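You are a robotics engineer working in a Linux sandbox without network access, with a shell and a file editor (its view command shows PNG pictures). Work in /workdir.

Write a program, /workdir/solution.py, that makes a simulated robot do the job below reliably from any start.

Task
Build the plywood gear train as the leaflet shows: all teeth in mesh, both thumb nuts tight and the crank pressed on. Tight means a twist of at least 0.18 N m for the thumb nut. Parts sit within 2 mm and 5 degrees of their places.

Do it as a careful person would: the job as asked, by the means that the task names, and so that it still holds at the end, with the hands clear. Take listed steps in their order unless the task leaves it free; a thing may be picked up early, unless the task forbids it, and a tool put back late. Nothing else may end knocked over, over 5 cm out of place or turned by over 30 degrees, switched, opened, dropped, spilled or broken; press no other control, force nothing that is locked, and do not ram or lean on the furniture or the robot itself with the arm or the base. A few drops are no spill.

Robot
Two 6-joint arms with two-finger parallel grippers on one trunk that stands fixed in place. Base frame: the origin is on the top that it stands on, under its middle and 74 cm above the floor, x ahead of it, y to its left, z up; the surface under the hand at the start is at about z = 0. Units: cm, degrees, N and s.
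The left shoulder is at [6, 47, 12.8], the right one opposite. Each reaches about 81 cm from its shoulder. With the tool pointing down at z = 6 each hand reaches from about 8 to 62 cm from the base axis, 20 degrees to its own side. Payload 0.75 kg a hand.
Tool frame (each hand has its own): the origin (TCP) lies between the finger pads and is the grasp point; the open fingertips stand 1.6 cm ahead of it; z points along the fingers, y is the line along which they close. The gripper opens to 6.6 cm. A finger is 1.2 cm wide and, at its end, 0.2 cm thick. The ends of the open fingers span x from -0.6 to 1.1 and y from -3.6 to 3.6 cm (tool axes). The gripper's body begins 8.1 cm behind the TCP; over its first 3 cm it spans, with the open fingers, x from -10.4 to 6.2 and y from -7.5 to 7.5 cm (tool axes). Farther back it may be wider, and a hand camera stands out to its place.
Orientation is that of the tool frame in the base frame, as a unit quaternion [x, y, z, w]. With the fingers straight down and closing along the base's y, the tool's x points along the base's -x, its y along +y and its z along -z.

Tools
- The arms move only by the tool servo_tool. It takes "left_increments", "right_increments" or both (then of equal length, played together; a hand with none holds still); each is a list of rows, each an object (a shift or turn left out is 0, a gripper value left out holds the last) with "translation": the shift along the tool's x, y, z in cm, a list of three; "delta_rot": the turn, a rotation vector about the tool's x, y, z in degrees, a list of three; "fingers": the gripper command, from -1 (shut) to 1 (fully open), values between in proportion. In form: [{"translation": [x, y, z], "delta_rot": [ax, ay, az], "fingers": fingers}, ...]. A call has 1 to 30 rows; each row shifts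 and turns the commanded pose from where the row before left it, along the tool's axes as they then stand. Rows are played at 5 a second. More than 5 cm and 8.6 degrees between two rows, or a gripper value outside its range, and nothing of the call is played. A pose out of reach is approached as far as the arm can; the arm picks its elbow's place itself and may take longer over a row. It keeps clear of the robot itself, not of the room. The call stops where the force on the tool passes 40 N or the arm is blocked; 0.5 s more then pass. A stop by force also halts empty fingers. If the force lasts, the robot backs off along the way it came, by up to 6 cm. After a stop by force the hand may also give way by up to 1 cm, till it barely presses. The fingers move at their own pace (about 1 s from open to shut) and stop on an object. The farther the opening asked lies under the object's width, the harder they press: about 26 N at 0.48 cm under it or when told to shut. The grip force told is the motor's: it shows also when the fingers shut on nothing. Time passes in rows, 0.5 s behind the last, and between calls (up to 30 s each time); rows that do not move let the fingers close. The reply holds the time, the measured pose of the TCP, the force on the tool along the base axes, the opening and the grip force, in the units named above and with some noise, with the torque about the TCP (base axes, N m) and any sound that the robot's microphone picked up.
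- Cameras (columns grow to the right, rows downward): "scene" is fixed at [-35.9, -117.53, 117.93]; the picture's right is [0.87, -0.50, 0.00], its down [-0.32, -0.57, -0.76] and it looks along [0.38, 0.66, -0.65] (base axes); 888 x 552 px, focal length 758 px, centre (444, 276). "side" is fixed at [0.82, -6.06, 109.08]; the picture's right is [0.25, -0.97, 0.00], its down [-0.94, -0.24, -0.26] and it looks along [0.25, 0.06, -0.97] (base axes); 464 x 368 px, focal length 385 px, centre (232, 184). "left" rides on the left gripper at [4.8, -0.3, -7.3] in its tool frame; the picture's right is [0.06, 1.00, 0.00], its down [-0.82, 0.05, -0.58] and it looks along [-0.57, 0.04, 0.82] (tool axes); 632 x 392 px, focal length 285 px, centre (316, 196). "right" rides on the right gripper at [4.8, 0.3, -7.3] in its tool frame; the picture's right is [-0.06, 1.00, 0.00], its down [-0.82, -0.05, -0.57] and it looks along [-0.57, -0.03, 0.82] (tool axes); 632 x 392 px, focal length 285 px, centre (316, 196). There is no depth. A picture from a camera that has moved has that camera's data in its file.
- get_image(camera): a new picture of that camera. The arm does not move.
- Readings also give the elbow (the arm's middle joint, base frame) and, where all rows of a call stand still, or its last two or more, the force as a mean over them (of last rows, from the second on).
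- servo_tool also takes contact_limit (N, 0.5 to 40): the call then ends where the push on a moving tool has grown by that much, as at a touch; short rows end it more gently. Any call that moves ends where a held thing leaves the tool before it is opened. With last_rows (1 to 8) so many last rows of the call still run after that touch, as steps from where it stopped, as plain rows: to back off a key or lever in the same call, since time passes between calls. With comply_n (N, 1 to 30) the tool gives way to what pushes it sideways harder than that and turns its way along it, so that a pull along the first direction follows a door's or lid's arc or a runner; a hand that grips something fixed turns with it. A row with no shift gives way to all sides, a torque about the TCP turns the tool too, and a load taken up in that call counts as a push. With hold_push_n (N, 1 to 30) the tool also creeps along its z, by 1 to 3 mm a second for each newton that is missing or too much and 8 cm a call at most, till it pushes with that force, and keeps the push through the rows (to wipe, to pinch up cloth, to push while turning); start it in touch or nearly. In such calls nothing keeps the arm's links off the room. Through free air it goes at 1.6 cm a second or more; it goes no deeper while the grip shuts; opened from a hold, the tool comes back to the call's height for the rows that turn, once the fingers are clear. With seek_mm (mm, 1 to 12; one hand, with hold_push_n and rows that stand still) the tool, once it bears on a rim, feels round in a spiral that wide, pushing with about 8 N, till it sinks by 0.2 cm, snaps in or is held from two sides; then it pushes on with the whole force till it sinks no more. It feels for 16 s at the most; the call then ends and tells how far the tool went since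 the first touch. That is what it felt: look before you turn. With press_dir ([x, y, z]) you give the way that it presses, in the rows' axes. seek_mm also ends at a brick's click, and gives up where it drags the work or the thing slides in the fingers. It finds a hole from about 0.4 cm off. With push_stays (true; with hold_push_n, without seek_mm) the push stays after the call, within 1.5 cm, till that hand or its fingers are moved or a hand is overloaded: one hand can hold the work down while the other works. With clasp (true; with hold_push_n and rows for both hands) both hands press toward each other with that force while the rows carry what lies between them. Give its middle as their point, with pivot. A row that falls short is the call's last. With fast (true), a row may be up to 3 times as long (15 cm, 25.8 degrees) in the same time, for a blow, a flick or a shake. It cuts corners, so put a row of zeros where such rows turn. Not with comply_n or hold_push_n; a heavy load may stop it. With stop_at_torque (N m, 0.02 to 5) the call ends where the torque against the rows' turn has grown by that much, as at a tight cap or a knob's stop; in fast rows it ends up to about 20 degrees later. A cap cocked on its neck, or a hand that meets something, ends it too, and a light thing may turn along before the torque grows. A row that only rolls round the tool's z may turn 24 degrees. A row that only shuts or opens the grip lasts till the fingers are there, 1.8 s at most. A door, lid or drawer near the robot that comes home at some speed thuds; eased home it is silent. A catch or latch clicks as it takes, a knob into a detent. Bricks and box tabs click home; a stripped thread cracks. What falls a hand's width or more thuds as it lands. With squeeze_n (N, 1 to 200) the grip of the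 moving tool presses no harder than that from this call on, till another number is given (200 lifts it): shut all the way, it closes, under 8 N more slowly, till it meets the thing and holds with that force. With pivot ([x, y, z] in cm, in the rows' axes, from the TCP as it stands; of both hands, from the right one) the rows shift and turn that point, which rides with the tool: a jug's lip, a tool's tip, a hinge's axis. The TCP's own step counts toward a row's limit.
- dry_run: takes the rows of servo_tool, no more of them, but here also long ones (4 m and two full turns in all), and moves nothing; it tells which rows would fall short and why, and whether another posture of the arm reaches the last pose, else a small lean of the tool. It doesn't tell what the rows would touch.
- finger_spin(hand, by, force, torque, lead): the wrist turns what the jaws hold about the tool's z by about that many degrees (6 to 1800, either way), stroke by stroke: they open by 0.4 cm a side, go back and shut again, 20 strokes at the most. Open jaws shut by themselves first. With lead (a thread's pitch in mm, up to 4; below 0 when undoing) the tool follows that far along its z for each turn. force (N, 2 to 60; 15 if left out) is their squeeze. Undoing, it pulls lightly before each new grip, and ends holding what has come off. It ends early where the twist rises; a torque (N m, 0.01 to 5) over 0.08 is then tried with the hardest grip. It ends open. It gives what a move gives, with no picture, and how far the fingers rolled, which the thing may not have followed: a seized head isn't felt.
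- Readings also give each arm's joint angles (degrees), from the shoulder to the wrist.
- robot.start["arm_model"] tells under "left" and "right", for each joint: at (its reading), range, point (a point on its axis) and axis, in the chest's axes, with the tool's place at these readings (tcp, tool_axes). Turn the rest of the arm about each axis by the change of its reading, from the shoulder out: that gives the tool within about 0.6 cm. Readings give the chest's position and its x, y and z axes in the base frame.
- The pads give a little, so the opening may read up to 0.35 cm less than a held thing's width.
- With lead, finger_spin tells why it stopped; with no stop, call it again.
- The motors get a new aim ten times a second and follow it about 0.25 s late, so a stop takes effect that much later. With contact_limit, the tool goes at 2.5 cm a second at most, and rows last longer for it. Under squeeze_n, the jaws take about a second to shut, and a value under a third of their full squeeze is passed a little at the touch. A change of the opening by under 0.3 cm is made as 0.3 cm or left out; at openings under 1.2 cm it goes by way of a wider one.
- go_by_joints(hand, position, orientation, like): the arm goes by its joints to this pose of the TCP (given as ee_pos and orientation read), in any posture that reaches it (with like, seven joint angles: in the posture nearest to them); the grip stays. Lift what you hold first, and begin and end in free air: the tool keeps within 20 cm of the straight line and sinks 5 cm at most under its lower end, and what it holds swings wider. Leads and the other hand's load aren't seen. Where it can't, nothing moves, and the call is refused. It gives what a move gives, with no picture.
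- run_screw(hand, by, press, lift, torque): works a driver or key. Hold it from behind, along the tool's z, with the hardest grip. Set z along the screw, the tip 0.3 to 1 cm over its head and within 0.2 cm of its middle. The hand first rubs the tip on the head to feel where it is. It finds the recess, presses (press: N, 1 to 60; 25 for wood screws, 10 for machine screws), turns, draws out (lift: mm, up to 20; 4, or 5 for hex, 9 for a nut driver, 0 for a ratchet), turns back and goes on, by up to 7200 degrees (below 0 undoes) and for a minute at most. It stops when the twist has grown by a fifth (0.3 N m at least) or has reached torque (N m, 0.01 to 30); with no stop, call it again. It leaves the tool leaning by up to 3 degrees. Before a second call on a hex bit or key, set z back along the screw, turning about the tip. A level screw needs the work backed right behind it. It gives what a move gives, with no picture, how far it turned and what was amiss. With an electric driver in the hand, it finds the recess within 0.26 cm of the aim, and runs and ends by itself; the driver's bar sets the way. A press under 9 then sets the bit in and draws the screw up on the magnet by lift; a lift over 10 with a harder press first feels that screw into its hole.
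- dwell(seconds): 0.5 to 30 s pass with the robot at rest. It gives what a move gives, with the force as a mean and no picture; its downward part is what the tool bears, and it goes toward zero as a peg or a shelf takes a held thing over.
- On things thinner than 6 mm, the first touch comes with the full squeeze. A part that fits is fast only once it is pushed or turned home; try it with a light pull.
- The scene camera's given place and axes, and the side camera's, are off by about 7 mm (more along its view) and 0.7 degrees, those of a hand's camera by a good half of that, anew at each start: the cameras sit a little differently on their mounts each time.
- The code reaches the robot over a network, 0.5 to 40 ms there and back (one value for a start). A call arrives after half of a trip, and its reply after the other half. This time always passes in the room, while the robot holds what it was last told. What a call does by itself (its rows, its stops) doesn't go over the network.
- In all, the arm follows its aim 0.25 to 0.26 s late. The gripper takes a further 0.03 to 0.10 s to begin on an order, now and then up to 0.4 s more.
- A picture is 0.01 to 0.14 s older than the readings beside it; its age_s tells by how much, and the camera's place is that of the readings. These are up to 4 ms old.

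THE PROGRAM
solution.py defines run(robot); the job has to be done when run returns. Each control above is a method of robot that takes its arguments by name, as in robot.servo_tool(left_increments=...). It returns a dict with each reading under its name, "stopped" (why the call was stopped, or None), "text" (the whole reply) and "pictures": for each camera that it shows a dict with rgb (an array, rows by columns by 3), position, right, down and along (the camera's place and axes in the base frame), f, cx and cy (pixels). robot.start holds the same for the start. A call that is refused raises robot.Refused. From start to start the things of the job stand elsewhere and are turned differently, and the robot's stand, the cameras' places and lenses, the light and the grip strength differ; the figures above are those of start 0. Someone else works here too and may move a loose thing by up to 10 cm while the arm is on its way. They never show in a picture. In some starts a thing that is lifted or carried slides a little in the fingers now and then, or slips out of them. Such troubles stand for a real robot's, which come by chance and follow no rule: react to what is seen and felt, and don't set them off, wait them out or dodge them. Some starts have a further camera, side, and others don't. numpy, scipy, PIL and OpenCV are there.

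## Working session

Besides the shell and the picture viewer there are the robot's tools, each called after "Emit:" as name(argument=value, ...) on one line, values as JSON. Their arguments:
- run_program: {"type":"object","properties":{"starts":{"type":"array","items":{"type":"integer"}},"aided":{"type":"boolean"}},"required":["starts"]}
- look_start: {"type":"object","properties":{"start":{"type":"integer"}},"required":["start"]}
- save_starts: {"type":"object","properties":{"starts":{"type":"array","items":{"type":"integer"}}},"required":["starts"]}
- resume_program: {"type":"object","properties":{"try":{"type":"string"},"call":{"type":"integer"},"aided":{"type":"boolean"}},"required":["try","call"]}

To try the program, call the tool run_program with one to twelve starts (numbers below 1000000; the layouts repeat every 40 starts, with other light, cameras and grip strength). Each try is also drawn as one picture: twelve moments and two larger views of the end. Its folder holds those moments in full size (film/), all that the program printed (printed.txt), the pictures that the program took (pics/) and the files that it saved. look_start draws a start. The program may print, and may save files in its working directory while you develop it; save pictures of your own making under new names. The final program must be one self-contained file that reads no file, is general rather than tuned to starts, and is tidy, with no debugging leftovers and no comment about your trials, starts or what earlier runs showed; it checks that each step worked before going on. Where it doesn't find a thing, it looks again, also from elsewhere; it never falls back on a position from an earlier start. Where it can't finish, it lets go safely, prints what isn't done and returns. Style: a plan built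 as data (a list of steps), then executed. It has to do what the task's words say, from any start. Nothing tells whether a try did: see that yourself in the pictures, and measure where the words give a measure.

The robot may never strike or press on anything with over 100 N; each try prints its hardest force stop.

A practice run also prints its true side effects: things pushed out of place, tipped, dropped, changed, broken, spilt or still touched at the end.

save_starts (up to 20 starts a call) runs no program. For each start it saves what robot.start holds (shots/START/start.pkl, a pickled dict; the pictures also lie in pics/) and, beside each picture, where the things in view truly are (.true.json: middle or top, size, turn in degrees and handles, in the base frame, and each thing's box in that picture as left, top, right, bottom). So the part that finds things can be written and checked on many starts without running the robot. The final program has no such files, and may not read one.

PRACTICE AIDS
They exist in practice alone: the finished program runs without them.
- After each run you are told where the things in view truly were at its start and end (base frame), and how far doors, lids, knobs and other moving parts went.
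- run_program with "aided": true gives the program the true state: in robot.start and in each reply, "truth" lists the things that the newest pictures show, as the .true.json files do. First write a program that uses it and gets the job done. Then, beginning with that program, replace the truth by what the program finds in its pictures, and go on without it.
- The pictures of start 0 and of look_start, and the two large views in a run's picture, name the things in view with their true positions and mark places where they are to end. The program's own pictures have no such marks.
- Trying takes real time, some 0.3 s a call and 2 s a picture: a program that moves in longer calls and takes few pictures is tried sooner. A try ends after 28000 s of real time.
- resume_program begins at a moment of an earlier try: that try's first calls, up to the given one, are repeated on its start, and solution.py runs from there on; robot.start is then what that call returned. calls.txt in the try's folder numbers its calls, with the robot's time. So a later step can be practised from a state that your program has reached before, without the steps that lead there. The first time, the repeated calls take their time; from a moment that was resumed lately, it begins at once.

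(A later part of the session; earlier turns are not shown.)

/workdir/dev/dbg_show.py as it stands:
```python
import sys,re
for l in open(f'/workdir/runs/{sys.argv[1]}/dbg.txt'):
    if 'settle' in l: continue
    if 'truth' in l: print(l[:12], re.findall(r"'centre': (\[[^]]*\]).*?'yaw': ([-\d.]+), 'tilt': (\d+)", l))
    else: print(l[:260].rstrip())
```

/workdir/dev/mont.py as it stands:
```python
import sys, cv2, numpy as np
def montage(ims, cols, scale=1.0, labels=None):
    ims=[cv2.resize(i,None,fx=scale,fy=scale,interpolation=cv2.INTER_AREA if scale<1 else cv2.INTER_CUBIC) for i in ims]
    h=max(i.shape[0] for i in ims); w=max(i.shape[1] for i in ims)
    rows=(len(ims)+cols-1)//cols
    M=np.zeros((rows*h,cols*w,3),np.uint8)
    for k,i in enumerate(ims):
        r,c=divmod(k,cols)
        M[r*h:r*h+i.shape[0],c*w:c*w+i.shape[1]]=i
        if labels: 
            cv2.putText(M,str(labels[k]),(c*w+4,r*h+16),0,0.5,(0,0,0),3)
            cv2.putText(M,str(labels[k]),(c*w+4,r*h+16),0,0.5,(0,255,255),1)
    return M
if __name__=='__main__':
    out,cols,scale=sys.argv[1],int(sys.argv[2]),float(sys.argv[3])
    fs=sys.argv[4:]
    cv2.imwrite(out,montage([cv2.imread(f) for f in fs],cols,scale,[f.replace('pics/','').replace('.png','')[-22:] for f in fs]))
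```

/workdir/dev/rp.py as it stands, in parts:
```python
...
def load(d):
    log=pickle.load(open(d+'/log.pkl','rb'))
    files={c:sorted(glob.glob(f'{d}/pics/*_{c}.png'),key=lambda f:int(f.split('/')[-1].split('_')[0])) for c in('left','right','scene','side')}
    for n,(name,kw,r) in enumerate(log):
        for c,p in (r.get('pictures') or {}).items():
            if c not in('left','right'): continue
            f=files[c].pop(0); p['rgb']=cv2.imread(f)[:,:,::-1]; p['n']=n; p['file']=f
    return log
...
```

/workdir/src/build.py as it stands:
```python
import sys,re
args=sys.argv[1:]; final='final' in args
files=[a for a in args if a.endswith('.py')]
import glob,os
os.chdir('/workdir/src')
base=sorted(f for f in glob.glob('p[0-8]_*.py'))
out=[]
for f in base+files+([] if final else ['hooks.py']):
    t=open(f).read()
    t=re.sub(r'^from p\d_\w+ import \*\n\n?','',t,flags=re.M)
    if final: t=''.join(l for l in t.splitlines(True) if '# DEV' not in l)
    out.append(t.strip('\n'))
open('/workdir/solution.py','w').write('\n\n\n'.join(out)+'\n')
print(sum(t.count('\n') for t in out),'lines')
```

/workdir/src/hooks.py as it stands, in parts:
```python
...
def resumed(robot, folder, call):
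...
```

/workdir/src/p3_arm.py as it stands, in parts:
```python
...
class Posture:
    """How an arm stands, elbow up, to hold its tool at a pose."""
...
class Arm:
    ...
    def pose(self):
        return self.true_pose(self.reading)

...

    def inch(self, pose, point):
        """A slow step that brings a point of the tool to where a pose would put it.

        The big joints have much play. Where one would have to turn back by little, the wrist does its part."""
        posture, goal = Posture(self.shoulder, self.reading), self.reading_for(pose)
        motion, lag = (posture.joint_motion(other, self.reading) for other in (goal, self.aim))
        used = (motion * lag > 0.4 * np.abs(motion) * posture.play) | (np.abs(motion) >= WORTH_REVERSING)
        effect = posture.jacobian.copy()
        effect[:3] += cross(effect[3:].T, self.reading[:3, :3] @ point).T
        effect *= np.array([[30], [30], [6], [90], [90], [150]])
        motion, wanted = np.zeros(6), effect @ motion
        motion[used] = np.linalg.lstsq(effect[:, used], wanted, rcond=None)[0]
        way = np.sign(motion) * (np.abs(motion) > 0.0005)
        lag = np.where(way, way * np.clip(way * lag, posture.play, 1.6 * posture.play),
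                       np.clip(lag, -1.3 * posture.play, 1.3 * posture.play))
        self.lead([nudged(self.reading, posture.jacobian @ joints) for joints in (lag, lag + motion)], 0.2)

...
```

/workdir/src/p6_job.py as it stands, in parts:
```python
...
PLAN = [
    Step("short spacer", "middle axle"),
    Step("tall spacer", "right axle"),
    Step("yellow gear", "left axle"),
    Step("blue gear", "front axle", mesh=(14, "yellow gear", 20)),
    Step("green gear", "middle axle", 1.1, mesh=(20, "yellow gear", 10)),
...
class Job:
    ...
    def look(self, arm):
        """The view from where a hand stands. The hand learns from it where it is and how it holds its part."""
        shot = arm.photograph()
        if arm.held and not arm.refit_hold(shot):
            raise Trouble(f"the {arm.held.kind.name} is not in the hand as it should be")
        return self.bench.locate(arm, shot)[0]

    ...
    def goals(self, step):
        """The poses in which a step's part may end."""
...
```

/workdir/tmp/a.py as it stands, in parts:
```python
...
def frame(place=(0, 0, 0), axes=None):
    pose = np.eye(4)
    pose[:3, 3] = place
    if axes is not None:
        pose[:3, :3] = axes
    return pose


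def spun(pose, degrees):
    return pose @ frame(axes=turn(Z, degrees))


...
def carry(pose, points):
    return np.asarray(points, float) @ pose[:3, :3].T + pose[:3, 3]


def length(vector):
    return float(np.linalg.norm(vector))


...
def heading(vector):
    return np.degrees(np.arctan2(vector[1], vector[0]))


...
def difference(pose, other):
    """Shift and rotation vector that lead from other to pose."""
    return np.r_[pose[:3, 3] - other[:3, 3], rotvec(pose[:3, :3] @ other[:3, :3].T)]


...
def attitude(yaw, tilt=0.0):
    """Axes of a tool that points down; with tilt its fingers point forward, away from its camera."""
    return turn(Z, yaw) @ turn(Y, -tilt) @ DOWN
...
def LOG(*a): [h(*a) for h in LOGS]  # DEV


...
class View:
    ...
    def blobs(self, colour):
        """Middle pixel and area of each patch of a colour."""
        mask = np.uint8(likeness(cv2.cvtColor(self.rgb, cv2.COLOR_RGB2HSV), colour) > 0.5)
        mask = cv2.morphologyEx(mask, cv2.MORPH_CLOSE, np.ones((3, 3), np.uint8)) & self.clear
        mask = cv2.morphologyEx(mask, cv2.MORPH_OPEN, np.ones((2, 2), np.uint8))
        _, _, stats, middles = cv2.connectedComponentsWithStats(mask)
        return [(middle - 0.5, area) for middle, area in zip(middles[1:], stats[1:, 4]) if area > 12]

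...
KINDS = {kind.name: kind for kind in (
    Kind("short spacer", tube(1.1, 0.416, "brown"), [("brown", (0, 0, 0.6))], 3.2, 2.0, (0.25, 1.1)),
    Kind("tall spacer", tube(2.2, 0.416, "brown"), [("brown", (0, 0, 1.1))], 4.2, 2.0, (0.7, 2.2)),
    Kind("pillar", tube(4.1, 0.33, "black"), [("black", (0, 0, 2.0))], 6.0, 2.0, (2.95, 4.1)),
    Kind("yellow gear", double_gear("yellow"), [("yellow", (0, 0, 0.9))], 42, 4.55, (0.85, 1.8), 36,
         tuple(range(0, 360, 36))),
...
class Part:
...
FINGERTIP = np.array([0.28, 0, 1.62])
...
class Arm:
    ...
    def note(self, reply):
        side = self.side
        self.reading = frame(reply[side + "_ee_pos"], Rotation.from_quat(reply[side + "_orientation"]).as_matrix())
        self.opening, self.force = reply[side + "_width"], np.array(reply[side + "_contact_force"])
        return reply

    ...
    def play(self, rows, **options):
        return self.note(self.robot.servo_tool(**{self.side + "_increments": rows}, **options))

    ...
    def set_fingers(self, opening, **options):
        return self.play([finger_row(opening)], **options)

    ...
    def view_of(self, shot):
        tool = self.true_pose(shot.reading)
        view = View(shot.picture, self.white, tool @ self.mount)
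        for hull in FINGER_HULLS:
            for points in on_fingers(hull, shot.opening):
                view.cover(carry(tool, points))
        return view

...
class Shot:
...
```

Emit:
resume_program(try="014_start18", call=199, aided=true)

```text
start 18: the program ran to its end; ended at 387 s after 53 calls; force stops 0; side effects: gear nut is still touched; picture: runs/015_start18/film.png
truly, at the start (base frame, cm): short spacer middle [12.6, -6.2, 0.6], turned 52.0 degrees; tall spacer middle [21.9, -6.9, 1.1], turned -150.0 degrees; black pillar middle [27.7, -56.8, 2.1], turned -34.0 degrees; black pillar middle [41.1, -46.9, 2.1], turned 65.0 degrees; blue gear middle [22.8, 17.1, 2.2], turned -98.0 degrees; yellow gear middle [50.6, 29.7, 0.9], turned 8.0 degrees; green gear middle [39.9, 17.1, 0.9], turned 62.0 degrees; red gear middle [22.1, -32.3, 0.9], turned 60.0 degrees; gear bridge middle [46.8, -11.4, 1.7], turned -99.0 degrees; thumb nut middle [40.4, -37.3, 0.7], turned 126.0 degrees; thumb nut middle [45.6, -28.0, 0.7], turned -68.0 degrees; orange crank middle [26.4, -47.5, 1.0], turned -90.0 degrees; bridge rest middle [46.8, -11.4, 0.7], turned -99.0 degrees; leaflet middle [64.0, -18.2, 13.3], turned -94.0 degrees
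truly, at the end (base frame, cm): short spacer middle [12.6, -6.2, 0.6], turned 52.0 degrees; tall spacer middle [21.9, -6.9, 1.1], turned -150.0 degrees; black pillar middle [35.0, -21.3, 3.9], turned -32.0 degrees; black pillar middle [35.0, 1.2, 3.9], turned 114.0 degrees; blue gear middle [22.8, 17.1, 2.2], turned -98.0 degrees; yellow gear middle [50.6, 29.7, 0.9], turned 8.0 degrees; green gear middle [39.9, 17.1, 0.9], turned 62.0 degrees; red gear middle [22.1, -32.3, 0.9], turned 60.0 degrees; gear bridge middle [35.0, -9.9, 6.2], turned -90.0 degrees; thumb nut middle [40.4, -37.3, 0.7], turned 126.0 degrees; thumb nut middle [35.0, 1.2, 7.2], turned -89.0 degrees; orange crank middle [26.4, -47.5, 1.0], turned -90.0 degrees; bridge rest middle [46.9, -11.4, 0.7], turned -99.0 degrees; leaflet middle [64.0, -18.2, 13.3], turned -94.0 degrees
```

```bash
cd /workdir; python dev/dbg_show.py 015_start18
```

```text
[2 311s] back -0.44 q7 157.1 F [-1.0, 1.3, -1.2] M [-0.05, -0.1, -0.03] 3.65 None []
[3 312s] shut -0.44 q7 157.6 F [7.1, -10.8, 2.8] M [0.08, 0.14, -0.09] 2.69 None []
[4 320s] roll -0.46 q7 -141.5 F [-1.0, -0.5, 1.0] M [0.27, -0.09, 0.08] 2.69 None []
[5 321s] open -0.48 q7 -141.9 F [6.8, -10.1, 2.4] M [0.08, 0.12, 0.09] 3.7 None []
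[6 324s] back -0.4 q7 157.3 F [4.2, -7.6, 0.6] M [0.0, -0.05, -0.12] 3.7 None []
[7 325s] shut -0.39 q7 157.7 F [-6.8, 9.3, -0.3] M [-0.16, -0.05, -0.06] 2.64 None []
[8 332s] roll -0.43 q7 -141.4 F [-1.5, 1.1, 0.0] M [0.05, -0.19, 0.13] 2.64 None []
[9 333s] open -0.43 q7 -141.9 F [4.2, -7.0, 0.5] M [0.06, 0.14, 0.09] 3.74 None []
[10 336s] back -0.41 q7 157.4 F [5.6, -9.3, 1.3] M [0.12, 0.0, -0.1] 3.74 None []
[11 337s] shut -0.41 q7 157.9 F [-4.5, 6.3, 0.4] M [-0.09, -0.29, -0.07] 2.64 None []
[12 344s] roll -0.48 q7 -141.5 F [-0.8, -0.7, -0.4] M [0.25, -0.09, 0.11] 2.64 None []
[13 345s] open -0.48 q7 -141.7 F [6.9, -11.1, 1.8] M [0.06, 0.15, 0.05] 3.74 None []
[14 348s] back -0.42 q7 157.4 F [3.5, -5.5, 1.4] M [0.16, 0.03, -0.08] 3.74 None []
[15 349s] shut -0.4 q7 158.0 F [-6.8, 10.1, -0.2] M [-0.15, -0.02, -0.08] 2.66 None []
[16 359s] STOPPED servo_tool stopped in row 29 (left hand): the torque grew by the amount asked; the commanded pose is now the measured one
[16 359s] roll -0.32 q7 -120.9 F [-0.1, 3.2, -0.8] M [-0.1, -0.1, -0.08] 0.0 stopped in row 29 (left hand): the torque grew by the amount asked; the commanded pose is now the measured one []
[17 359s] tr [('[40.4, -37.3, 0.7]', '126.0', '0'), ('[35.0, 1.2, 7.2]', '-89.0', '0')]
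[18 360s] more -0.39 q7 -122.4 F [8.0, -8.0, 2.7] M [0.13, 0.05, 0.08] 0.0 None []
[19 361s] more -0.39 q7 -124.7 F [-4.3, 11.4, -2.3] M [-0.02, -0.22, 0.08] 0.0 None []
[20 362s] more -0.32 q7 -126.2 F [-6.0, 12.3, -3.2] M [-0.07, -0.02, 0.08] 0.0 None []
[21 362s] more -0.32 q7 -128.6 F [-5.9, 13.1, -3.3] M [-0.13, -0.06, 0.1] 0.0 None []
[22 363s] more -0.31 q7 -130.2 F [2.7, 2.9, 0.6] M [0.08, 0.1, 0.08] 0.0 None []
[23 364s] more -0.32 q7 -132.5 F [2.2, 0.4, 0.9] M [0.11, 0.07, 0.11] 0.0 None []
[24 364s] tr [('[40.4, -37.3, 0.7]', '126.0', '0'), ('[35.0, 1.2, 7.2]', '-89.0', '0')]
[25 365s] more -0.38 q7 -134.3 F [8.5, -8.4, 2.7] M [0.13, 0.06, 0.1] 0.0 None []
[26 366s] more -0.44 q7 -136.6 F [7.6, -7.9, 2.4] M [0.11, 0.04, 0.08] 0.0 None []
[27 367s] more -0.45 q7 -138.2 F [8.4, -6.5, 1.5] M [0.13, 0.06, 0.1] 0.0 None []
[28 368s] more -0.45 q7 -140.3 F [8.0, -7.6, 2.1] M [0.12, 0.06, 0.1] 0.0 None []
[29 369s] more -0.46 q7 -142.4 F [8.1, -7.9, 2.7] M [0.09, 0.01, 0.03] 0.0 None []
[30 370s] more -0.47 q7 -144.3 F [8.5, -7.1, 2.6] M [0.11, 0.02, 0.09] 0.0 None []
[31 370s] tr [('[40.4, -37.3, 0.7]', '126.0', '0'), ('[35.0, 1.2, 7.2]', '-89.0', '0')]
[32 371s] more -0.47 q7 -148.4 F [6.8, -7.5, 2.2] M [0.13, 0.01, 0.07] 0.0 None []
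[33 372s] more -0.49 q7 -152.1 F [4.6, -2.8, 0.4] M [-0.04, -0.06, 0.08] 0.0 None []
[34 373s] more -0.49 q7 -156.3 F [5.0, -3.7, 1.1] M [-0.03, -0.08, 0.08] 0.0 None []
[35 374s] more -0.49 q7 -160.3 F [5.9, -3.4, 0.4] M [-0.06, -0.07, 0.09] 0.0 None []
[36 375s] more -0.49 q7 -164.3 F [5.2, -3.4, -0.5] M [0.01, -0.09, 0.1] 0.0 None []
[37 376s] more -0.49 q7 -168.5 F [4.0, -3.5, -0.3] M [-0.06, -0.09, 0.07] 0.0 None []
[38 376s] tr [('[40.4, -37.3, 0.7]', '126.0', '0'), ('[35.0, 1.2, 7.2]', '-89.0', '0')]
[39 377s] more -0.55 q7 -172.3 F [11.6, -11.8, 3.2] M [0.09, 0.1, 0.09] 0.0 None []
[40 378s] more -0.55 q7 -174.9 F [5.6, -4.0, 0.8] M [-0.02, 0.01, 0.06] 0.0 None []
[41 379s] more -0.54 q7 -175.1 F [2.1, 2.4, -1.4] M [-0.15, -0.05, 0.09] 0.0 None []
[42 380s] more -0.47 q7 -175.1 F [-2.4, 9.4, -2.9] M [-0.11, -0.03, -0.01] 0.0 None []
[43 380s] more -0.48 q7 -175.1 F [8.3, -4.9, 2.8] M [0.11, 0.12, -0.01] 0.0 None []
[44 381s] more -0.41 q7 -175.2 F [-3.4, 12.5, -3.0] M [-0.11, 0.0, 0.04] 0.0 None []
[45 381s] tr [('[40.4, -37.3, 0.7]', '126.0', '0'), ('[35.0, 1.2, 7.2]', '-89.0', '0')]
[46 382s] more -0.42 q7 -175.2 F [1.8, 7.3, 0.6] M [-0.17, -0.03, 0.03] 0.0 None []
[47 383s] more -0.37 q7 -175.2 F [-0.5, 11.3, -0.4] M [-0.13, -0.01, 0.06] 0.0 None []
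[48 384s] more -0.36 q7 -175.2 F [-2.7, 17.1, -0.3] M [-0.07, 0.03, -0.05] 0.0 None []
[49 385s] more -0.37 q7 -175.2 F [10.5, -3.4, 0.8] M [0.05, 0.08, -0.03] 0.0 None []
[50 386s] more -0.52 q7 -175.2 F [13.0, -7.4, 3.0] M [0.02, 0.1, 0.04] 0.0 None []
[51 387s] more -0.53 q7 -175.2 F [13.6, -6.3, 3.3] M [0.07, 0.12, -0.05] 0.0 None []
[52 387s] tr [('[40.4, -37.3, 0.7]', '126.0', '0'), ('[35.0, 1.2, 7.2]', '-89.0', '0')]
[53 387s] tr [('[40.4, -37.3, 0.7]', '126.0', '0'), ('[35.0, 1.2, 7.2]', '-89.0', '0')]
[53 387s] END cpu 1
```

```bash
cd /workdir/dev; cat rp.py | head -30; ls ../runs/015_start18/pics ../runs/014_start18/pics; python -c "
from mont import *
import cv2,glob
f=sorted(glob.glob('../runs/014_start18/pics/*left.png'))[-3:]+sorted(glob.glob('../runs/015_start18/pics/*left.png'))[:1]
cv2.imwrite('../tmp/m.png',montage([cv2.imread(x)[40:260,150:450] for x in f],4,1.3,[x[-16:] for x in f]))"
```

```text
import sys,pickle,glob,cv2,numpy as np
sys.path.insert(0,'/workdir/src'); sys.path.insert(0,'/workdir/dev')
from mont import montage
np.set_printoptions(precision=2,suppress=True,linewidth=200)
def load(d):
    log=pickle.load(open(d+'/log.pkl','rb'))
    files={c:sorted(glob.glob(f'{d}/pics/*_{c}.png'),key=lambda f:int(f.split('/')[-1].split('_')[0])) for c in('left','right','scene','side')}
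    for n,(name,kw,r) in enumerate(log):
        for c,p in (r.get('pictures') or {}).items():
            if c not in('left','right'): continue
            f=files[c].pop(0); p['rgb']=cv2.imread(f)[:,:,::-1]; p['n']=n; p['file']=f
    return log
class End(BaseException): pass
class Replay:
    class Refused(Exception): pass
    def __init__(s,d): s.log=load(d); s.start=s.log[0][2]; s.n=0
    def __getattr__(s,name):
        def call(**kw):
            s.n+=1
            if s.n>=len(s.log) or s.log[s.n][0]!=name: raise End(s.n)
            r=s.log[s.n][2]
            if 'refused' in r: raise s.Refused(r['refused'])
            return r
        return call
def draw(view,fits,s=2,gamma=0.8,crop=None):
    im=(np.clip(view.rgb[:,:,::-1]*0.48,0,1)**gamma*255).astype(np.uint8)
    im[view.clear==0]=im[view.clear==0]//2+np.uint8([50,0,0])
    im=cv2.resize(im,None,fx=s,fy=s,interpolation=cv2.INTER_CUBIC)
    for f in fits:
        if not hasattr(f,'debug'): continue
../runs/014_start18/pics:
203_left.json
203_left.png
212_left.json
212_left.png
217_left.json
217_left.png
222_left.json
222_left.png
228_left.json
228_left.png
233_left.json
233_left.png
236_left.json
236_left.png

../runs/015_start18/pics:
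234_left.json
234_left.png
254_left.json
254_left.png
261_left.json
261_left.png
268_left.json
268_left.png
275_left.json
275_left.png
283_left.json
283_left.png
290_left.json
290_left.png
291_left.json
291_left.png
```

View /workdir/tmp/m.png

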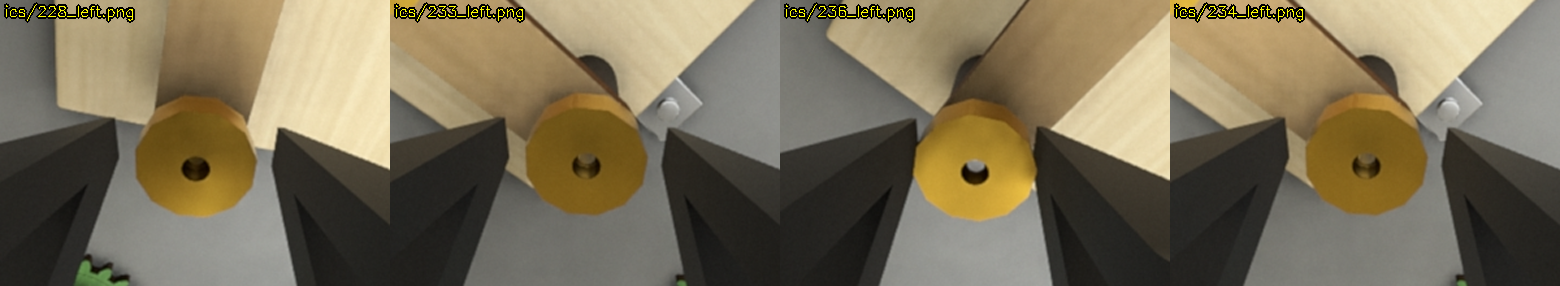

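```bash
cd /workdir/dev; python -c "
from mont import *
import cv2,glob
f=sorted(glob.glob('../runs/015_start18/pics/*left.png'))[1:3]
cv2.imwrite('../tmp/m.png',montage([cv2.imread(x)[20:280,130:470] for x in f],4,1.5,[x[-16:] for x in f]))"
```

```text
(no output)
```

View /workdir/tmp/m.png

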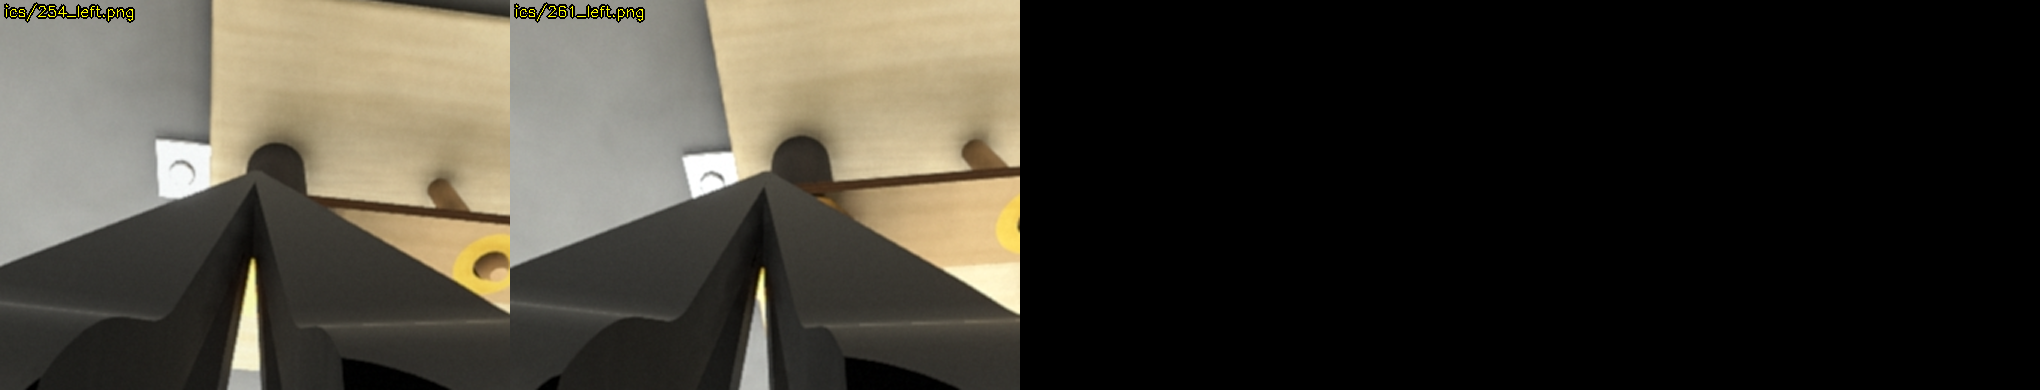

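```bash
cd /workdir; python -c "
import json;d=json.load(open('shots/0/pics/000_side.true.json'));print([ (t['name'],t['size'],t['foot_top_z']) for t in d['things'] if 'nut' in t['name'] or 'crank' in t['name']]); print([k for k in d])"
cat > src/x_scr.py <<'E'
def run(robot):
    job = resumed(robot, '013_start18', 169); arm = job.arms[0]; step = PLAN[9]; tip = 5.7
    def tell(tag, r):
        LOG(tag, round(carry(arm.pose, FINGERTIP)[2] - 1.8, 2), 'q7', r['left_joint angles'][6], 'F', r['left_contact_force'], 'M', r['left_moment'], r['left_width'], r['stopped'], [k for k in r if not k.startswith(('left', 'right', 'chest', 'text', 'pict', 'stopp', 'time', 'truth'))])
        return r
    def pic():
        r = robot.get_image(camera='left'); LOG('truth', [t for t in r.get('truth', []) if 'nut' in str(t)])
    def roll(deg, per=23.9, **o):
        n = int(abs(deg) / per) + 1
        return arm.play([{'delta_rot': [0, 0, deg / n]}] * n, **o)
    tell('back', roll(-60))
    tell('down', arm.play([{'translation': [0, 0, 0.2]}] * 4))
    for k in range(3):
        tell('shut', arm.set_fingers(0))
        r = tell('roll', roll(300))
        tell('open', arm.set_fingers(3.7))
        tell('back', roll(-300))
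    tell('shut', arm.set_fingers(0))
    r = tell('roll', roll(150))
    pic()
    for k in range(36):
        r = tell('more', arm.play([{'delta_rot': [0, 0, 2]}] * 2))
        if 'crack' in r['text']: LOG(r['text'][-300:]); break
        if k % 6 == 5: pic()
    pic()
E
python src/build.py x_scr.py
```

```text
[('thumb nut', [2.8, 2.8, 1.3], [0.0, 1.3]), ('thumb nut', [2.8, 2.8, 1.3], [0.0, 1.3]), ('orange crank', [4.7, 2.4, 3.0], [-0.5, 2.6])]
['time_s', 'things']
1589 lines
```

Emit:
resume_program(try="014_start18", call=199, aided=true)

```text
start 18: the program ran to its end; ended at 376 s after 61 calls; force stops 0; side effects: gear nut is still touched; picture: runs/016_start18/film.png
truly, at the start (base frame, cm): short spacer middle [12.6, -6.2, 0.6], turned 52.0 degrees; tall spacer middle [21.9, -6.9, 1.1], turned -150.0 degrees; black pillar middle [27.7, -56.8, 2.1], turned -34.0 degrees; black pillar middle [41.1, -46.9, 2.1], turned 65.0 degrees; blue gear middle [22.8, 17.1, 2.2], turned -98.0 degrees; yellow gear middle [50.6, 29.7, 0.9], turned 8.0 degrees; green gear middle [39.9, 17.1, 0.9], turned 62.0 degrees; red gear middle [22.1, -32.3, 0.9], turned 60.0 degrees; gear bridge middle [46.8, -11.4, 1.7], turned -99.0 degrees; thumb nut middle [40.4, -37.3, 0.7], turned 126.0 degrees; thumb nut middle [45.6, -28.0, 0.7], turned -68.0 degrees; orange crank middle [26.4, -47.5, 1.0], turned -90.0 degrees; bridge rest middle [46.8, -11.4, 0.7], turned -99.0 degrees; leaflet middle [64.0, -18.2, 13.3], turned -94.0 degrees
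truly, at the end (base frame, cm): short spacer middle [12.6, -6.2, 0.6], turned 52.0 degrees; tall spacer middle [21.9, -6.9, 1.1], turned -150.0 degrees; black pillar middle [35.0, -21.3, 3.9], turned -32.0 degrees; black pillar middle [35.0, 1.2, 3.9], turned 114.0 degrees; blue gear middle [22.8, 17.1, 2.2], turned -98.0 degrees; yellow gear middle [50.6, 29.7, 0.9], turned 8.0 degrees; green gear middle [39.9, 17.1, 0.9], turned 62.0 degrees; red gear middle [22.1, -32.3, 0.9], turned 60.0 degrees; gear bridge middle [35.0, -9.9, 6.2], turned -90.0 degrees; thumb nut middle [40.4, -37.3, 0.7], turned 126.0 degrees; thumb nut middle [35.0, 1.2, 7.2], turned -109.0 degrees; orange crank middle [26.4, -47.5, 1.0], turned -90.0 degrees; bridge rest middle [46.9, -11.4, 0.7], turned -99.0 degrees; leaflet middle [64.0, -18.2, 13.3], turned -94.0 degrees
```

```bash
cd /workdir; python dev/dbg_show.py 016_start18 | cut -c1-170
```

```text
[2 311s] back 5.81 q7 157.1 F [-0.9, 1.4, -1.8] M [-0.03, -0.08, -0.08] 3.65 None []
[3 313s] down 5.57 q7 157.6 F [4.2, -6.2, 2.8] M [0.12, 0.05, -0.07] 3.65 None []
[4 314s] shut 5.53 q7 157.8 F [4.7, -6.6, 4.9] M [0.06, 0.09, -0.06] 2.69 None []
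[5 317s] roll 5.42 q7 -141.4 F [-1.4, 1.5, -0.9] M [0.29, -0.07, 0.1] 2.69 None []
[6 318s] open 5.42 q7 -141.6 F [-2.9, 4.3, -1.3] M [-0.16, 0.0, -0.12] 3.67 None []
[7 321s] back 5.4 q7 157.3 F [-1.2, 1.7, 0.9] M [-0.09, -0.13, -0.08] 3.67 None []
[8 322s] shut 5.4 q7 157.7 F [0.4, -1.9, 3.1] M [0.13, 0.03, 0.05] 2.66 None []
[9 325s] roll 5.35 q7 -141.4 F [1.8, -2.6, 1.1] M [0.29, -0.04, 0.09] 2.66 None []
[10 327s] open 5.34 q7 -141.6 F [-2.0, 4.4, -1.8] M [-0.16, -0.02, -0.1] 3.67 None []
[11 330s] back 5.36 q7 157.2 F [3.6, -4.7, 2.0] M [0.06, -0.07, -0.09] 3.67 None []
[12 331s] shut 5.34 q7 157.6 F [7.1, -10.5, 4.1] M [0.12, 0.24, -0.09] 2.66 None []
[13 334s] roll 5.28 q7 -141.5 F [-0.8, 0.5, 0.6] M [0.26, -0.04, 0.07] 2.66 None []
[14 335s] open 5.27 q7 -142.0 F [6.4, -7.7, 2.2] M [0.12, 0.14, 0.09] 3.65 None []
[15 338s] back 5.32 q7 157.1 F [5.1, -7.6, 1.9] M [0.1, 0.03, -0.09] 3.65 None []
[16 339s] shut 5.31 q7 157.7 F [5.0, -7.7, 1.7] M [0.01, 0.22, -0.13] 2.69 None []
[17 341s] roll 5.3 q7 8.7 F [-5.1, 8.1, 0.7] M [0.01, -0.17, 0.12] 2.69 None []
[18 341s] tr [('[40.4, -37.3, 0.7]', '126.0', '0'), ('[35.0, 1.2, 7.2]', '-8.0', '0')]
[19 342s] more 5.3 q7 4.4 F [-10.0, 14.0, 0.3] M [-0.01, -0.32, 0.11] 2.69 None []
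[20 343s] more 5.3 q7 0.5 F [0.4, -0.9, 1.3] M [0.0, -0.18, 0.11] 2.69 None []
[21 344s] more 5.3 q7 -3.9 F [2.2, -6.1, 2.7] M [0.32, -0.13, 0.11] 2.69 None []
[22 345s] more 5.3 q7 -7.9 F [-8.0, 11.4, 0.6] M [-0.03, -0.37, 0.11] 2.69 None []
[23 346s] more 5.29 q7 -11.8 F [4.1, -6.7, 5.5] M [0.3, -0.14, 0.08] 2.69 None []
[24 347s] more 5.29 q7 -15.6 F [2.3, -2.9, 1.4] M [-0.03, -0.12, 0.11] 2.69 None []
[25 347s] tr [('[40.4, -37.3, 0.7]', '126.0', '0'), ('[35.0, 1.2, 7.2]', '-32.0', '0')]
[26 348s] more 5.29 q7 -19.6 F [-2.2, 1.6, 0.0] M [-0.03, -0.2, 0.13] 2.69 None []
[27 349s] more 5.29 q7 -23.8 F [-3.0, 3.4, -0.3] M [0.03, -0.36, 0.13] 2.69 None []
[28 350s] more 5.29 q7 -27.6 F [-4.9, 6.3, -0.3] M [-0.02, -0.38, 0.14] 2.69 None []
[29 351s] more 5.29 q7 -31.9 F [-2.2, 2.4, 0.1] M [0.13, -0.23, 0.16] 2.69 None []
[30 352s] more 5.29 q7 -35.7 F [-2.1, 2.2, -0.7] M [0.01, -0.29, 0.12] 2.69 None []
[31 353s] more 5.29 q7 -39.9 F [-4.1, 6.6, 0.4] M [-0.07, -0.36, 0.09] 2.69 None []
[32 353s] tr [('[40.4, -37.3, 0.7]', '126.0', '0'), ('[35.0, 1.2, 7.2]', '-57.0', '0')]
[33 354s] more 5.29 q7 -43.6 F [-4.1, 4.9, -1.2] M [-0.15, -0.26, 0.12] 2.69 None []
[34 355s] more 5.28 q7 -47.8 F [-4.5, 5.9, 0.4] M [-0.08, -0.34, 0.15] 2.69 None []
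[35 356s] more 5.27 q7 -51.6 F [-4.3, 5.7, 0.0] M [-0.18, -0.31, 0.13] 2.69 None []
[36 357s] more 5.27 q7 -55.9 F [-4.4, 5.4, 0.7] M [-0.08, -0.29, 0.15] 2.69 None []
[37 358s] more 5.28 q7 -59.6 F [-4.1, 6.8, -0.1] M [-0.12, -0.32, 0.11] 2.69 None []
[38 359s] more 5.28 q7 -63.6 F [-1.6, -0.3, 0.2] M [0.07, 0.05, 0.13] 2.69 None []
[39 359s] tr [('[40.4, -37.3, 0.7]', '126.0', '0'), ('[35.0, 1.2, 7.2]', '-80.0', '0')]
[40 360s] more 5.28 q7 -67.9 F [-1.8, 2.7, 0.6] M [0.09, -0.12, 0.11] 2.69 None []
[41 360s] more 5.28 q7 -71.7 F [-3.9, 5.9, 0.1] M [-0.09, -0.01, 0.13] 2.69 None []
[42 362s] more 5.28 q7 -75.5 F [-3.9, 5.0, -0.4] M [-0.08, -0.02, 0.11] 2.69 None []
[43 362s] more 5.28 q7 -79.8 F [-4.9, 6.5, 0.5] M [0.0, -0.22, 0.18] 2.69 None []
[44 363s] more 5.28 q7 -83.3 F [-5.6, 7.0, 0.1] M [-0.19, -0.06, 0.24] 2.69 None []
[45 364s] more 5.28 q7 -87.1 F [-5.9, 7.0, 0.7] M [-0.16, -0.03, 0.35] 2.69 None []
[46 364s] tr [('[40.4, -37.3, 0.7]', '126.0', '0'), ('[35.0, 1.2, 7.2]', '-104.0', '0')]
[47 365s] more 5.28 q7 -91.1 F [-2.6, 4.6, -0.2] M [-0.07, 0.06, 0.37] 2.69 None []
[48 366s] more 5.27 q7 -95.3 F [-3.0, 4.1, 0.4] M [0.03, 0.12, 0.28] 2.69 None []
[49 367s] more 5.26 q7 -99.6 F [-3.4, 3.9, -0.1] M [0.12, -0.07, 0.24] 2.69 None []
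[50 368s] more 5.26 q7 -103.3 F [1.5, -3.1, 0.4] M [-0.16, -0.16, 0.34] 2.66 None []
[51 369s] more 5.26 q7 -107.2 F [-6.3, 9.2, -0.1] M [-0.15, -0.01, 0.37] 2.66 None []
[52 370s] more 5.26 q7 -111.2 F [2.1, -1.7, 0.5] M [-0.06, 0.1, 0.28] 2.64 None []
[53 370s] tr [('[40.4, -37.3, 0.7]', '126.0', '0'), ('[35.0, 1.2, 7.2]', '-108.0', '0')]
[54 371s] more 5.26 q7 -115.5 F [2.5, -2.8, 1.1] M [-0.08, -0.19, 0.31] 2.66 None []
[55 372s] more 5.25 q7 -119.3 F [-7.2, 9.9, -0.3] M [-0.32, -0.15, 0.36] 2.66 None []
[56 373s] more 5.25 q7 -122.9 F [0.4, -1.7, 1.2] M [-0.01, 0.08, 0.41] 2.66 None []
[57 374s] more 5.25 q7 -127.5 F [1.5, -3.2, 0.5] M [0.22, -0.03, 0.3] 2.64 None []
[58 375s] more 5.26 q7 -131.1 F [-3.9, 7.4, -0.4] M [0.11, 0.11, 0.38] 2.64 None []
[59 376s] more 5.25 q7 -135.3 F [9.0, -13.7, 0.8] M [0.07, 0.1, 0.18] 2.59 None []
[60 376s] tr [('[40.4, -37.3, 0.7]', '126.0', '0'), ('[35.0, 1.2, 7.2]', '-109.0', '0')]
[61 376s] tr [('[40.4, -37.3, 0.7]', '126.0', '0'), ('[35.0, 1.2, 7.2]', '-109.0', '0')]
[61 376s] END cpu 1
```

```bash
cd /workdir; python -c "
import pickle,glob
for d in sorted(glob.glob('runs/*/log.pkl')):
    log=pickle.load(open(d,'rb'))
    g=[[r.get(s+'_grip_force',0) for _,_,r in log] for s in ('left','right')]
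    if max(max(x) for x in g)>5: print(d,[max(x) for x in g])
"; python -c "
import pickle
s=pickle.load(open('/workdir/shots/5/start.pkl','rb')); print([k for k in s]); print(s['text'][-600:])"
```

```text
['stopped', 'text', 'time_s', 'left_ee_pos', 'left_orientation', 'left_contact_force', 'left_moment', 'left_width', 'left_grip_force', 'left_joint angles', 'left_elbow', 'right_ee_pos', 'right_orientation', 'right_contact_force', 'right_moment', 'right_width', 'right_grip_force', 'right_joint angles', 'right_elbow', 'chest position', 'chest axes', 'pictures', 'arm_model']
.007]
left_contact_force: [-0.1, -0.7, 1.2]
left_moment: [0.02, 0.02, 0.02]
left_width: 6.6
left_grip_force: 0.0
left_joint angles: [51.8, 16.4, 0.0, 65.8, 0.1, 99.1, 51.4]
left_elbow: [14.81, 35.8, 39.89]
right_ee_pos: [31.97, -14.98, 26.6]
right_orientation: [-0.003, 1.0, -0.007, -0.006]
right_contact_force: [0.8, -0.6, 0.7]
right_moment: [0.0, 0.04, -0.01]
right_width: 6.6
right_grip_force: 0.0
right_joint angles: [50.9, 12.1, 0.0, 67.0, 0.1, 102.0, 50.5]
right_elbow: [13.6, -37.6, 40.9]
chest position: [0.0, -0.0, 12.8]
chest axes: [[1.0, -0.0002, 0.0], [0.0002, 1.0, 0.0], [0.0, 0.0, 1.0]]Traceback (most recent call last):
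  File "<string>", line 5, in <module>
    g=[[r.get(s+'_grip_force',0) for _,_,r in log] for s in ('left','right')]
                                     ^^^^^
ValueError: too many values to unpack (expected 3)
```

```bash
cd /workdir; python -c "
import pickle,glob
for d in sorted(glob.glob('runs/*/log.pkl')):
    log=pickle.load(open(d,'rb'))
    try: g=[[[x for x in e if isinstance(x,dict)][-1].get(s+'_grip_force',0) for e in log] for s in ('left','right')]
    except Exception as e: print(d,e); continue
    if max(max(x) for x in g)>5: print(d,[max(x) for x in g])
"
```

```text
runs/006_start0/log.pkl list index out of range
runs/006_start2/log.pkl list index out of range
runs/006_start8/log.pkl list index out of range
runs/008_start0/log.pkl [26.9, 26.3]
runs/008_start1/log.pkl [28.8, 0.2]
runs/012_start15/log.pkl [31.0, 30.6]
runs/012_start8/log.pkl [33.6, 33.5]
runs/013_start18/log.pkl [33.4, 33.8]
runs/014_start18/log.pkl [33.7, 0.2]
runs/015_start18/log.pkl [33.4, 0.2]
runs/016_start18/log.pkl [33.5, 0.2]
```

```bash
cd /workdir
python - <<'E'
import re
p='/workdir/src/p3_arm.py'; t=open(p).read()
t=t.replace('''    def inch(self, pose, point):''','''    def roll(self, degrees, per_row=23.0, **options):
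        """Turns the last joint alone. Returns why it was stopped, or None."""
        count = int(abs(degrees) / per_row) + 1
        stopped = self.play([{"delta_rot": [0, 0, degrees / count]}] * count, **options)["stopped"]
        self.aim = self.reading if stopped else spun(self.aim, degrees)
        return stopped

    def inch(self, pose, point):''')
open(p,'w').write(t)
E
cat > src/x_scr.py <<'E'
def run(robot):
    job = resumed(robot, '013_start18', 169); arm = job.arms[0]; step = PLAN[9]; tip = 5.7
    arm.held = None; arm.aim = arm.reading
    def tell(tag):
        r = robot.log[-1][2]
        LOG(tag, round(carry(arm.pose, FINGERTIP)[2] - 1.8, 2), 'q7', r['left_joint angles'][6], Posture(arm.shoulder, arm.reading).roll.round(), 'F', r['left_contact_force'], 'M', r['left_moment'], r['left_width'], r['left_grip_force'], r['stopped'])
    def pic():
        r = robot.get_image(camera='left'); LOG('truth', [t for t in r.get('truth', []) if 'nut' in str(t)])
    def place(h, x):
        job.look(arm)
        goal = frame(job.goals(step)[0][:3, 3] + Z * (h - 4.7 + 1.62), attitude(heading(-arm.pose[:3, 0]))) @ frame((-x, 0, 0))
        for _ in range(5):
            arm.inch(goal, FINGERTIP)
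            LOG('   at', difference(arm.pose, goal) * [1, 1, 1, 57, 57, 57])
            if length(difference(arm.pose, goal)[:3]) < 0.12: break
    arm.roll(-60); place(5.3, 0)
    for k in range(3):
        arm.set_fingers(0); arm.roll(300); arm.set_fingers(3.7); arm.roll(-300)
    arm.set_fingers(0); arm.roll(200); tell('x'); pic()
    for h, x, per, sq in ((5.3, 0, 3, 18), (4.92, 0, 3, 18), (4.92, 0.28, 3, 18), (4.92, 0.28, 23, 18), (4.92, 0, 3, 200), (4.92, 0.28, 3, 200), (4.92, 0.28, 23, 200)):
        arm.set_fingers(3.7); arm.roll(-75); place(h, x)
        arm.set_fingers(0, squeeze_n=sq); arm.play([{}] * 3); tell(f'grip {h} {x} {per} {sq}')
        arm.roll(75, per, **({'pivot': [x, 0, 0]} if x else {})); arm.aim = arm.reading; tell('rolled'); pic()
E
python src/build.py x_scr.py
```

```text
1594 lines
```

Emit:
resume_program(try="014_start18", call=199, aided=true)

```text
start 18: the program ran to its end; ended at 472 s after 101 calls; force stops 0; side effects: gear nut is still touched; picture: runs/017_start18/film.png
truly, at the start (base frame, cm): short spacer middle [12.6, -6.2, 0.6], turned 52.0 degrees; tall spacer middle [21.9, -6.9, 1.1], turned -150.0 degrees; black pillar middle [27.7, -56.8, 2.1], turned -34.0 degrees; black pillar middle [41.1, -46.9, 2.1], turned 65.0 degrees; blue gear middle [22.8, 17.1, 2.2], turned -98.0 degrees; yellow gear middle [50.6, 29.7, 0.9], turned 8.0 degrees; green gear middle [39.9, 17.1, 0.9], turned 62.0 degrees; red gear middle [22.1, -32.3, 0.9], turned 60.0 degrees; gear bridge middle [46.8, -11.4, 1.7], turned -99.0 degrees; thumb nut middle [40.4, -37.3, 0.7], turned 126.0 degrees; thumb nut middle [45.6, -28.0, 0.7], turned -68.0 degrees; orange crank middle [26.4, -47.5, 1.0], turned -90.0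 degrees; bridge rest middle [46.8, -11.4, 0.7], turned -99.0 degrees; leaflet middle [64.0, -18.2, 13.3], turned -94.0 degrees
truly, at the end (base frame, cm): short spacer middle [12.6, -6.2, 0.6], turned 52.0 degrees; tall spacer middle [21.9, -6.9, 1.1], turned -150.0 degrees; black pillar middle [35.0, -21.3, 3.9], turned -32.0 degrees; black pillar middle [35.0, 1.2, 3.9], turned 114.0 degrees; blue gear middle [22.8, 17.1, 2.2], turned -98.0 degrees; yellow gear middle [50.6, 29.7, 0.9], turned 8.0 degrees; green gear middle [39.9, 17.1, 0.9], turned 62.0 degrees; red gear middle [22.1, -32.3, 0.9], turned 60.0 degrees; gear bridge middle [35.0, -10.0, 6.2], turned -90.0 degrees; thumb nut middle [40.4, -37.3, 0.7], turned 126.0 degrees; thumb nut middle [35.0, 1.2, 7.2], turned -112.0 degrees; orange crank middle [26.4, -47.5, 1.0], turned -90.0 degrees; bridge rest middle [46.9, -11.4, 0.7], turned -99.0 degrees; leaflet middle [64.0, -18.2, 13.3], turned -94.0 degrees
```

```bash
cd /workdir; python dev/dbg_show.py 017_start18 | grep -v locate | cut -c1-170
```

```text
[4 313s]    at [ 0.17  0.07 -0.12 -0.02  0.14  0.75]
[5 315s]    at [-0.    0.09 -0.02  0.08 -0.09  0.34]
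[19 346s] x 5.41 q7 -41.8 42.0 F [1.6, -2.7, -2.7] M [-0.33, -0.24, 0.12] 2.69 32.9 None
[20 346s] tr [('[40.4, -37.3, 0.7]', '126.0', '0'), ('[35.0, 1.2, 7.2]', '-60.0', '0')]
[24 351s]    at [ 0.11 -0.08 -0.03 -0.16 -0.29  0.14]
[25 352s]    at [ 0.06  0.02 -0.07  0.08  0.25  0.14]
[27 354s] grip 5.3 0 3 18 5.26 q7 31.8 -32.0 F [-5.0, 6.1, -0.8] M [-0.14, -0.09, 0.04] 2.71 16.0 None
[28 360s] rolled 5.26 q7 -42.7 43.0 F [-9.4, 11.9, 0.3] M [-0.21, -0.04, 0.21] 2.71 16.2 None
[29 360s] tr [('[40.4, -37.3, 0.7]', '126.0', '0'), ('[35.0, 1.2, 7.2]', '-100.0', '0')]
[33 365s]    at [ 0.07 -0.04 -0.12  0.13  0.1  -0.01]
[34 366s]    at [ 0.04  0.02 -0.17  0.27  0.19 -0.01]
[35 367s]    at [ 0.01  0.1  -0.2   0.11 -0.01 -0.01]
[36 368s]    at [ 0.1   0.1   0.13  0.06 -0.23 -0.  ]
[37 370s]    at [ 0.13  0.07 -0.06  0.03 -0.34 -0.  ]
[39 372s] grip 4.92 0 3 18 4.78 q7 31.3 -31.0 F [9.3, -14.9, 0.7] M [0.11, 0.1, 0.04] 2.66 16.2 None
[40 378s] rolled 4.82 q7 -43.1 43.0 F [-3.5, 3.2, 0.5] M [-0.16, 0.01, 0.25] 2.71 16.9 None
[41 378s] tr [('[40.4, -37.3, 0.7]', '126.0', '0'), ('[35.0, 1.2, 7.2]', '-105.0', '0')]
[45 383s]    at [ 0.06  0.06  0.2  -0.27 -0.03 -0.23]
[46 384s]    at [ 0.05 -0.11  0.11 -0.44  0.24 -0.23]
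[47 385s]    at [-0.07 -0.02 -0.16 -0.26  0.55 -0.24]
[48 386s]    at [-0.   -0.15 -0.22 -0.53  0.38 -0.23]
[49 388s]    at [-0.   -0.12 -0.22 -0.53  0.38 -0.23]
[51 390s] grip 4.92 0.28 3 18 4.73 q7 30.1 -30.0 F [0.6, -3.4, 4.2] M [0.14, 0.02, -0.1] 2.69 15.2 None
[52 396s] rolled 4.58 q7 -43.6 44.0 F [6.9, -12.7, 5.9] M [0.15, 0.0, 0.27] 2.71 17.0 None
[53 396s] tr [('[40.4, -37.3, 0.7]', '126.0', '0'), ('[35.0, 1.2, 7.2]', '-106.0', '0')]
[57 401s]    at [-0.81 -0.2  -0.29  0.4   1.12 -1.43]
[58 404s]    at [ 0.42  0.16  0.11  0.23 -0.14 -0.22]
[59 406s]    at [ 0.36  0.22 -0.04  0.2  -0.25 -0.23]
[60 407s]    at [ 0.29  0.26 -0.13  0.34 -0.17 -0.34]
[61 409s]    at [ 0.21  0.29 -0.1   0.48 -0.08 -0.34]
[63 411s] grip 4.92 0.28 23 18 4.78 q7 28.8 -29.0 F [0.0, -0.6, -0.3] M [-0.19, -0.06, -0.07] 2.69 15.6 None
[64 412s] rolled 4.84 q7 -45.3 45.0 F [7.6, -14.4, 0.8] M [0.1, 0.07, 0.19] 2.71 16.6 None
[65 412s] tr [('[40.4, -37.3, 0.7]', '126.0', '0'), ('[35.0, 1.2, 7.2]', '-106.0', '0')]
[69 418s]    at [ 0.14  0.12  0.36 -0.22 -0.61 -0.55]
[70 419s]    at [ 0.09  0.06  0.48 -0.42 -0.44 -0.55]
[71 421s]    at [ 0.21 -0.06  0.41 -0.52 -0.41 -0.44]
[72 423s]    at [ 0.06  0.11 -0.06  0.09  0.14 -0.45]
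[73 424s]    at [ 0.09  0.1  -0.14  0.01  0.27 -0.31]
[75 426s] grip 4.92 0 3 200 4.78 q7 27.3 -27.0 F [2.9, -5.3, 2.7] M [0.14, 0.09, -0.07] 2.64 32.6 None
[76 432s] rolled 4.74 q7 -46.7 47.0 F [-6.3, 9.1, -0.5] M [-0.12, 0.0, 0.35] 2.66 33.1 None
[77 432s] tr [('[40.4, -37.3, 0.7]', '126.0', '0'), ('[35.0, 1.2, 7.2]', '-111.0', '0')]
[81 438s]    at [-0.73 -0.14 -0.62  0.75  1.14 -1.56]
[82 440s]    at [-0.71 -0.19 -0.55  0.61  1.06 -1.31]
[83 443s]    at [-0.72 -0.26 -0.39  0.58  0.95 -1.53]
[84 446s]    at [-0.73 -0.23 -0.37  0.16  0.71 -1.19]
[85 448s]    at [ 0.47  0.05  0.08 -0.29 -0.6  -0.34]
[87 450s] grip 4.92 0.28 3 200 5.1 q7 25.6 -26.0 F [-3.7, 4.1, -2.7] M [-0.16, -0.11, -0.04] 2.66 33.3 None
[88 456s] rolled 5.22 q7 -47.7 48.0 F [6.8, -16.4, 1.7] M [0.2, 0.07, 0.42] 2.69 33.1 None
[89 456s] tr [('[40.4, -37.3, 0.7]', '126.0', '0'), ('[35.0, 1.2, 7.2]', '-112.0', '0')]
[93 461s]    at [ 0.52  0.13  0.34 -0.49 -0.53 -0.  ]
[94 463s]    at [ 0.35  0.21  0.18 -0.12 -0.04 -0.37]
[95 465s]    at [ 0.35  0.22  0.17 -0.01 -0.06 -0.7 ]
[96 467s]    at [ 0.34  0.21  0.16  0.02  0.05 -0.7 ]
[97 468s]    at [ 0.34  0.22  0.15  0.07 -0.21 -0.37]
[99 470s] grip 4.92 0.28 23 200 5.08 q7 25.0 -25.0 F [-0.5, -3.7, 3.5] M [0.07, 0.0, -0.07] 2.66 32.7 None
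[100 472s] rolled 5.03 q7 -48.8 49.0 F [-4.2, -0.1, 2.8] M [-0.06, -0.08, 0.38] 2.69 33.1 None
[101 472s] t [('[40.4, -37.3, 0.7]', '126.0', '0'), ('[35.0, 1.2, 7.2]', '-112.0', '0')]
[101 472s] END cpu 3
```

```bash
cd /workdir/dev; cat > n1.py <<'E'
from rp import *
import p6_job as J
from p6_job import *
import json
def state(folder, call):
    s=pickle.loads(pickle.load(open(f'/workdir/runs/{folder}/states.pkl','rb'))[call])
    class R: start=pickle.load(open('/workdir/shots/0/start.pkl','rb'))
    job=Job(R); b=job.bench; P=lambda p: Part(KINDS[p[0]],*p[1:])
    b.plate,b.leaflet,b.rest,b.loose,b.mounted=s['plate'],s['leaflet'],s['rest'],[P(p) for p in s['loose']],[P(p) for p in s['mounted']]
    for a,d in zip(job.arms,s['arms']):
        a.misreading.__dict__.update(d['mis']); a.mount,a.white,a.aim,a.hold,a.held=d['mount'],d['white'],d['aim'],d['hold'],d['held'] and P(d['held'])
    return job
def shot_at(job,log,n):
    r=log[n][2]; side=log[n][1]['camera']; arm=job.arms[side=='right']
    k=n
    while side+'_ee_pos' not in log[k][2]: k-=1
    arm.note(log[k][2]); return arm,Shot(r['pictures'][side],arm.reading,arm.opening)
if __name__=='__main__':
    job=state('013_start18',169); log=load('/workdir/runs/013_start18')
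    ims=[]
    for n in (143,145,152,158,160,168,179,190,201,203):
        arm,shot=shot_at(job,log,n); v=arm.view_of(shot)
        bl=sorted(v.blobs('yellow'),key=lambda b:np.hypot(*(b[0]-(316,170))))[0][0].astype(int)
        ims.append(cv2.resize(shot.picture['rgb'][max(0,bl[1]-65):bl[1]+65,bl[0]-65:bl[0]+65,::-1],(310,310),interpolation=cv2.INTER_CUBIC))
    cv2.imwrite('../tmp/m.png',montage(ims,5,1,None))
E
python n1.py
```

```text
(no output)
```

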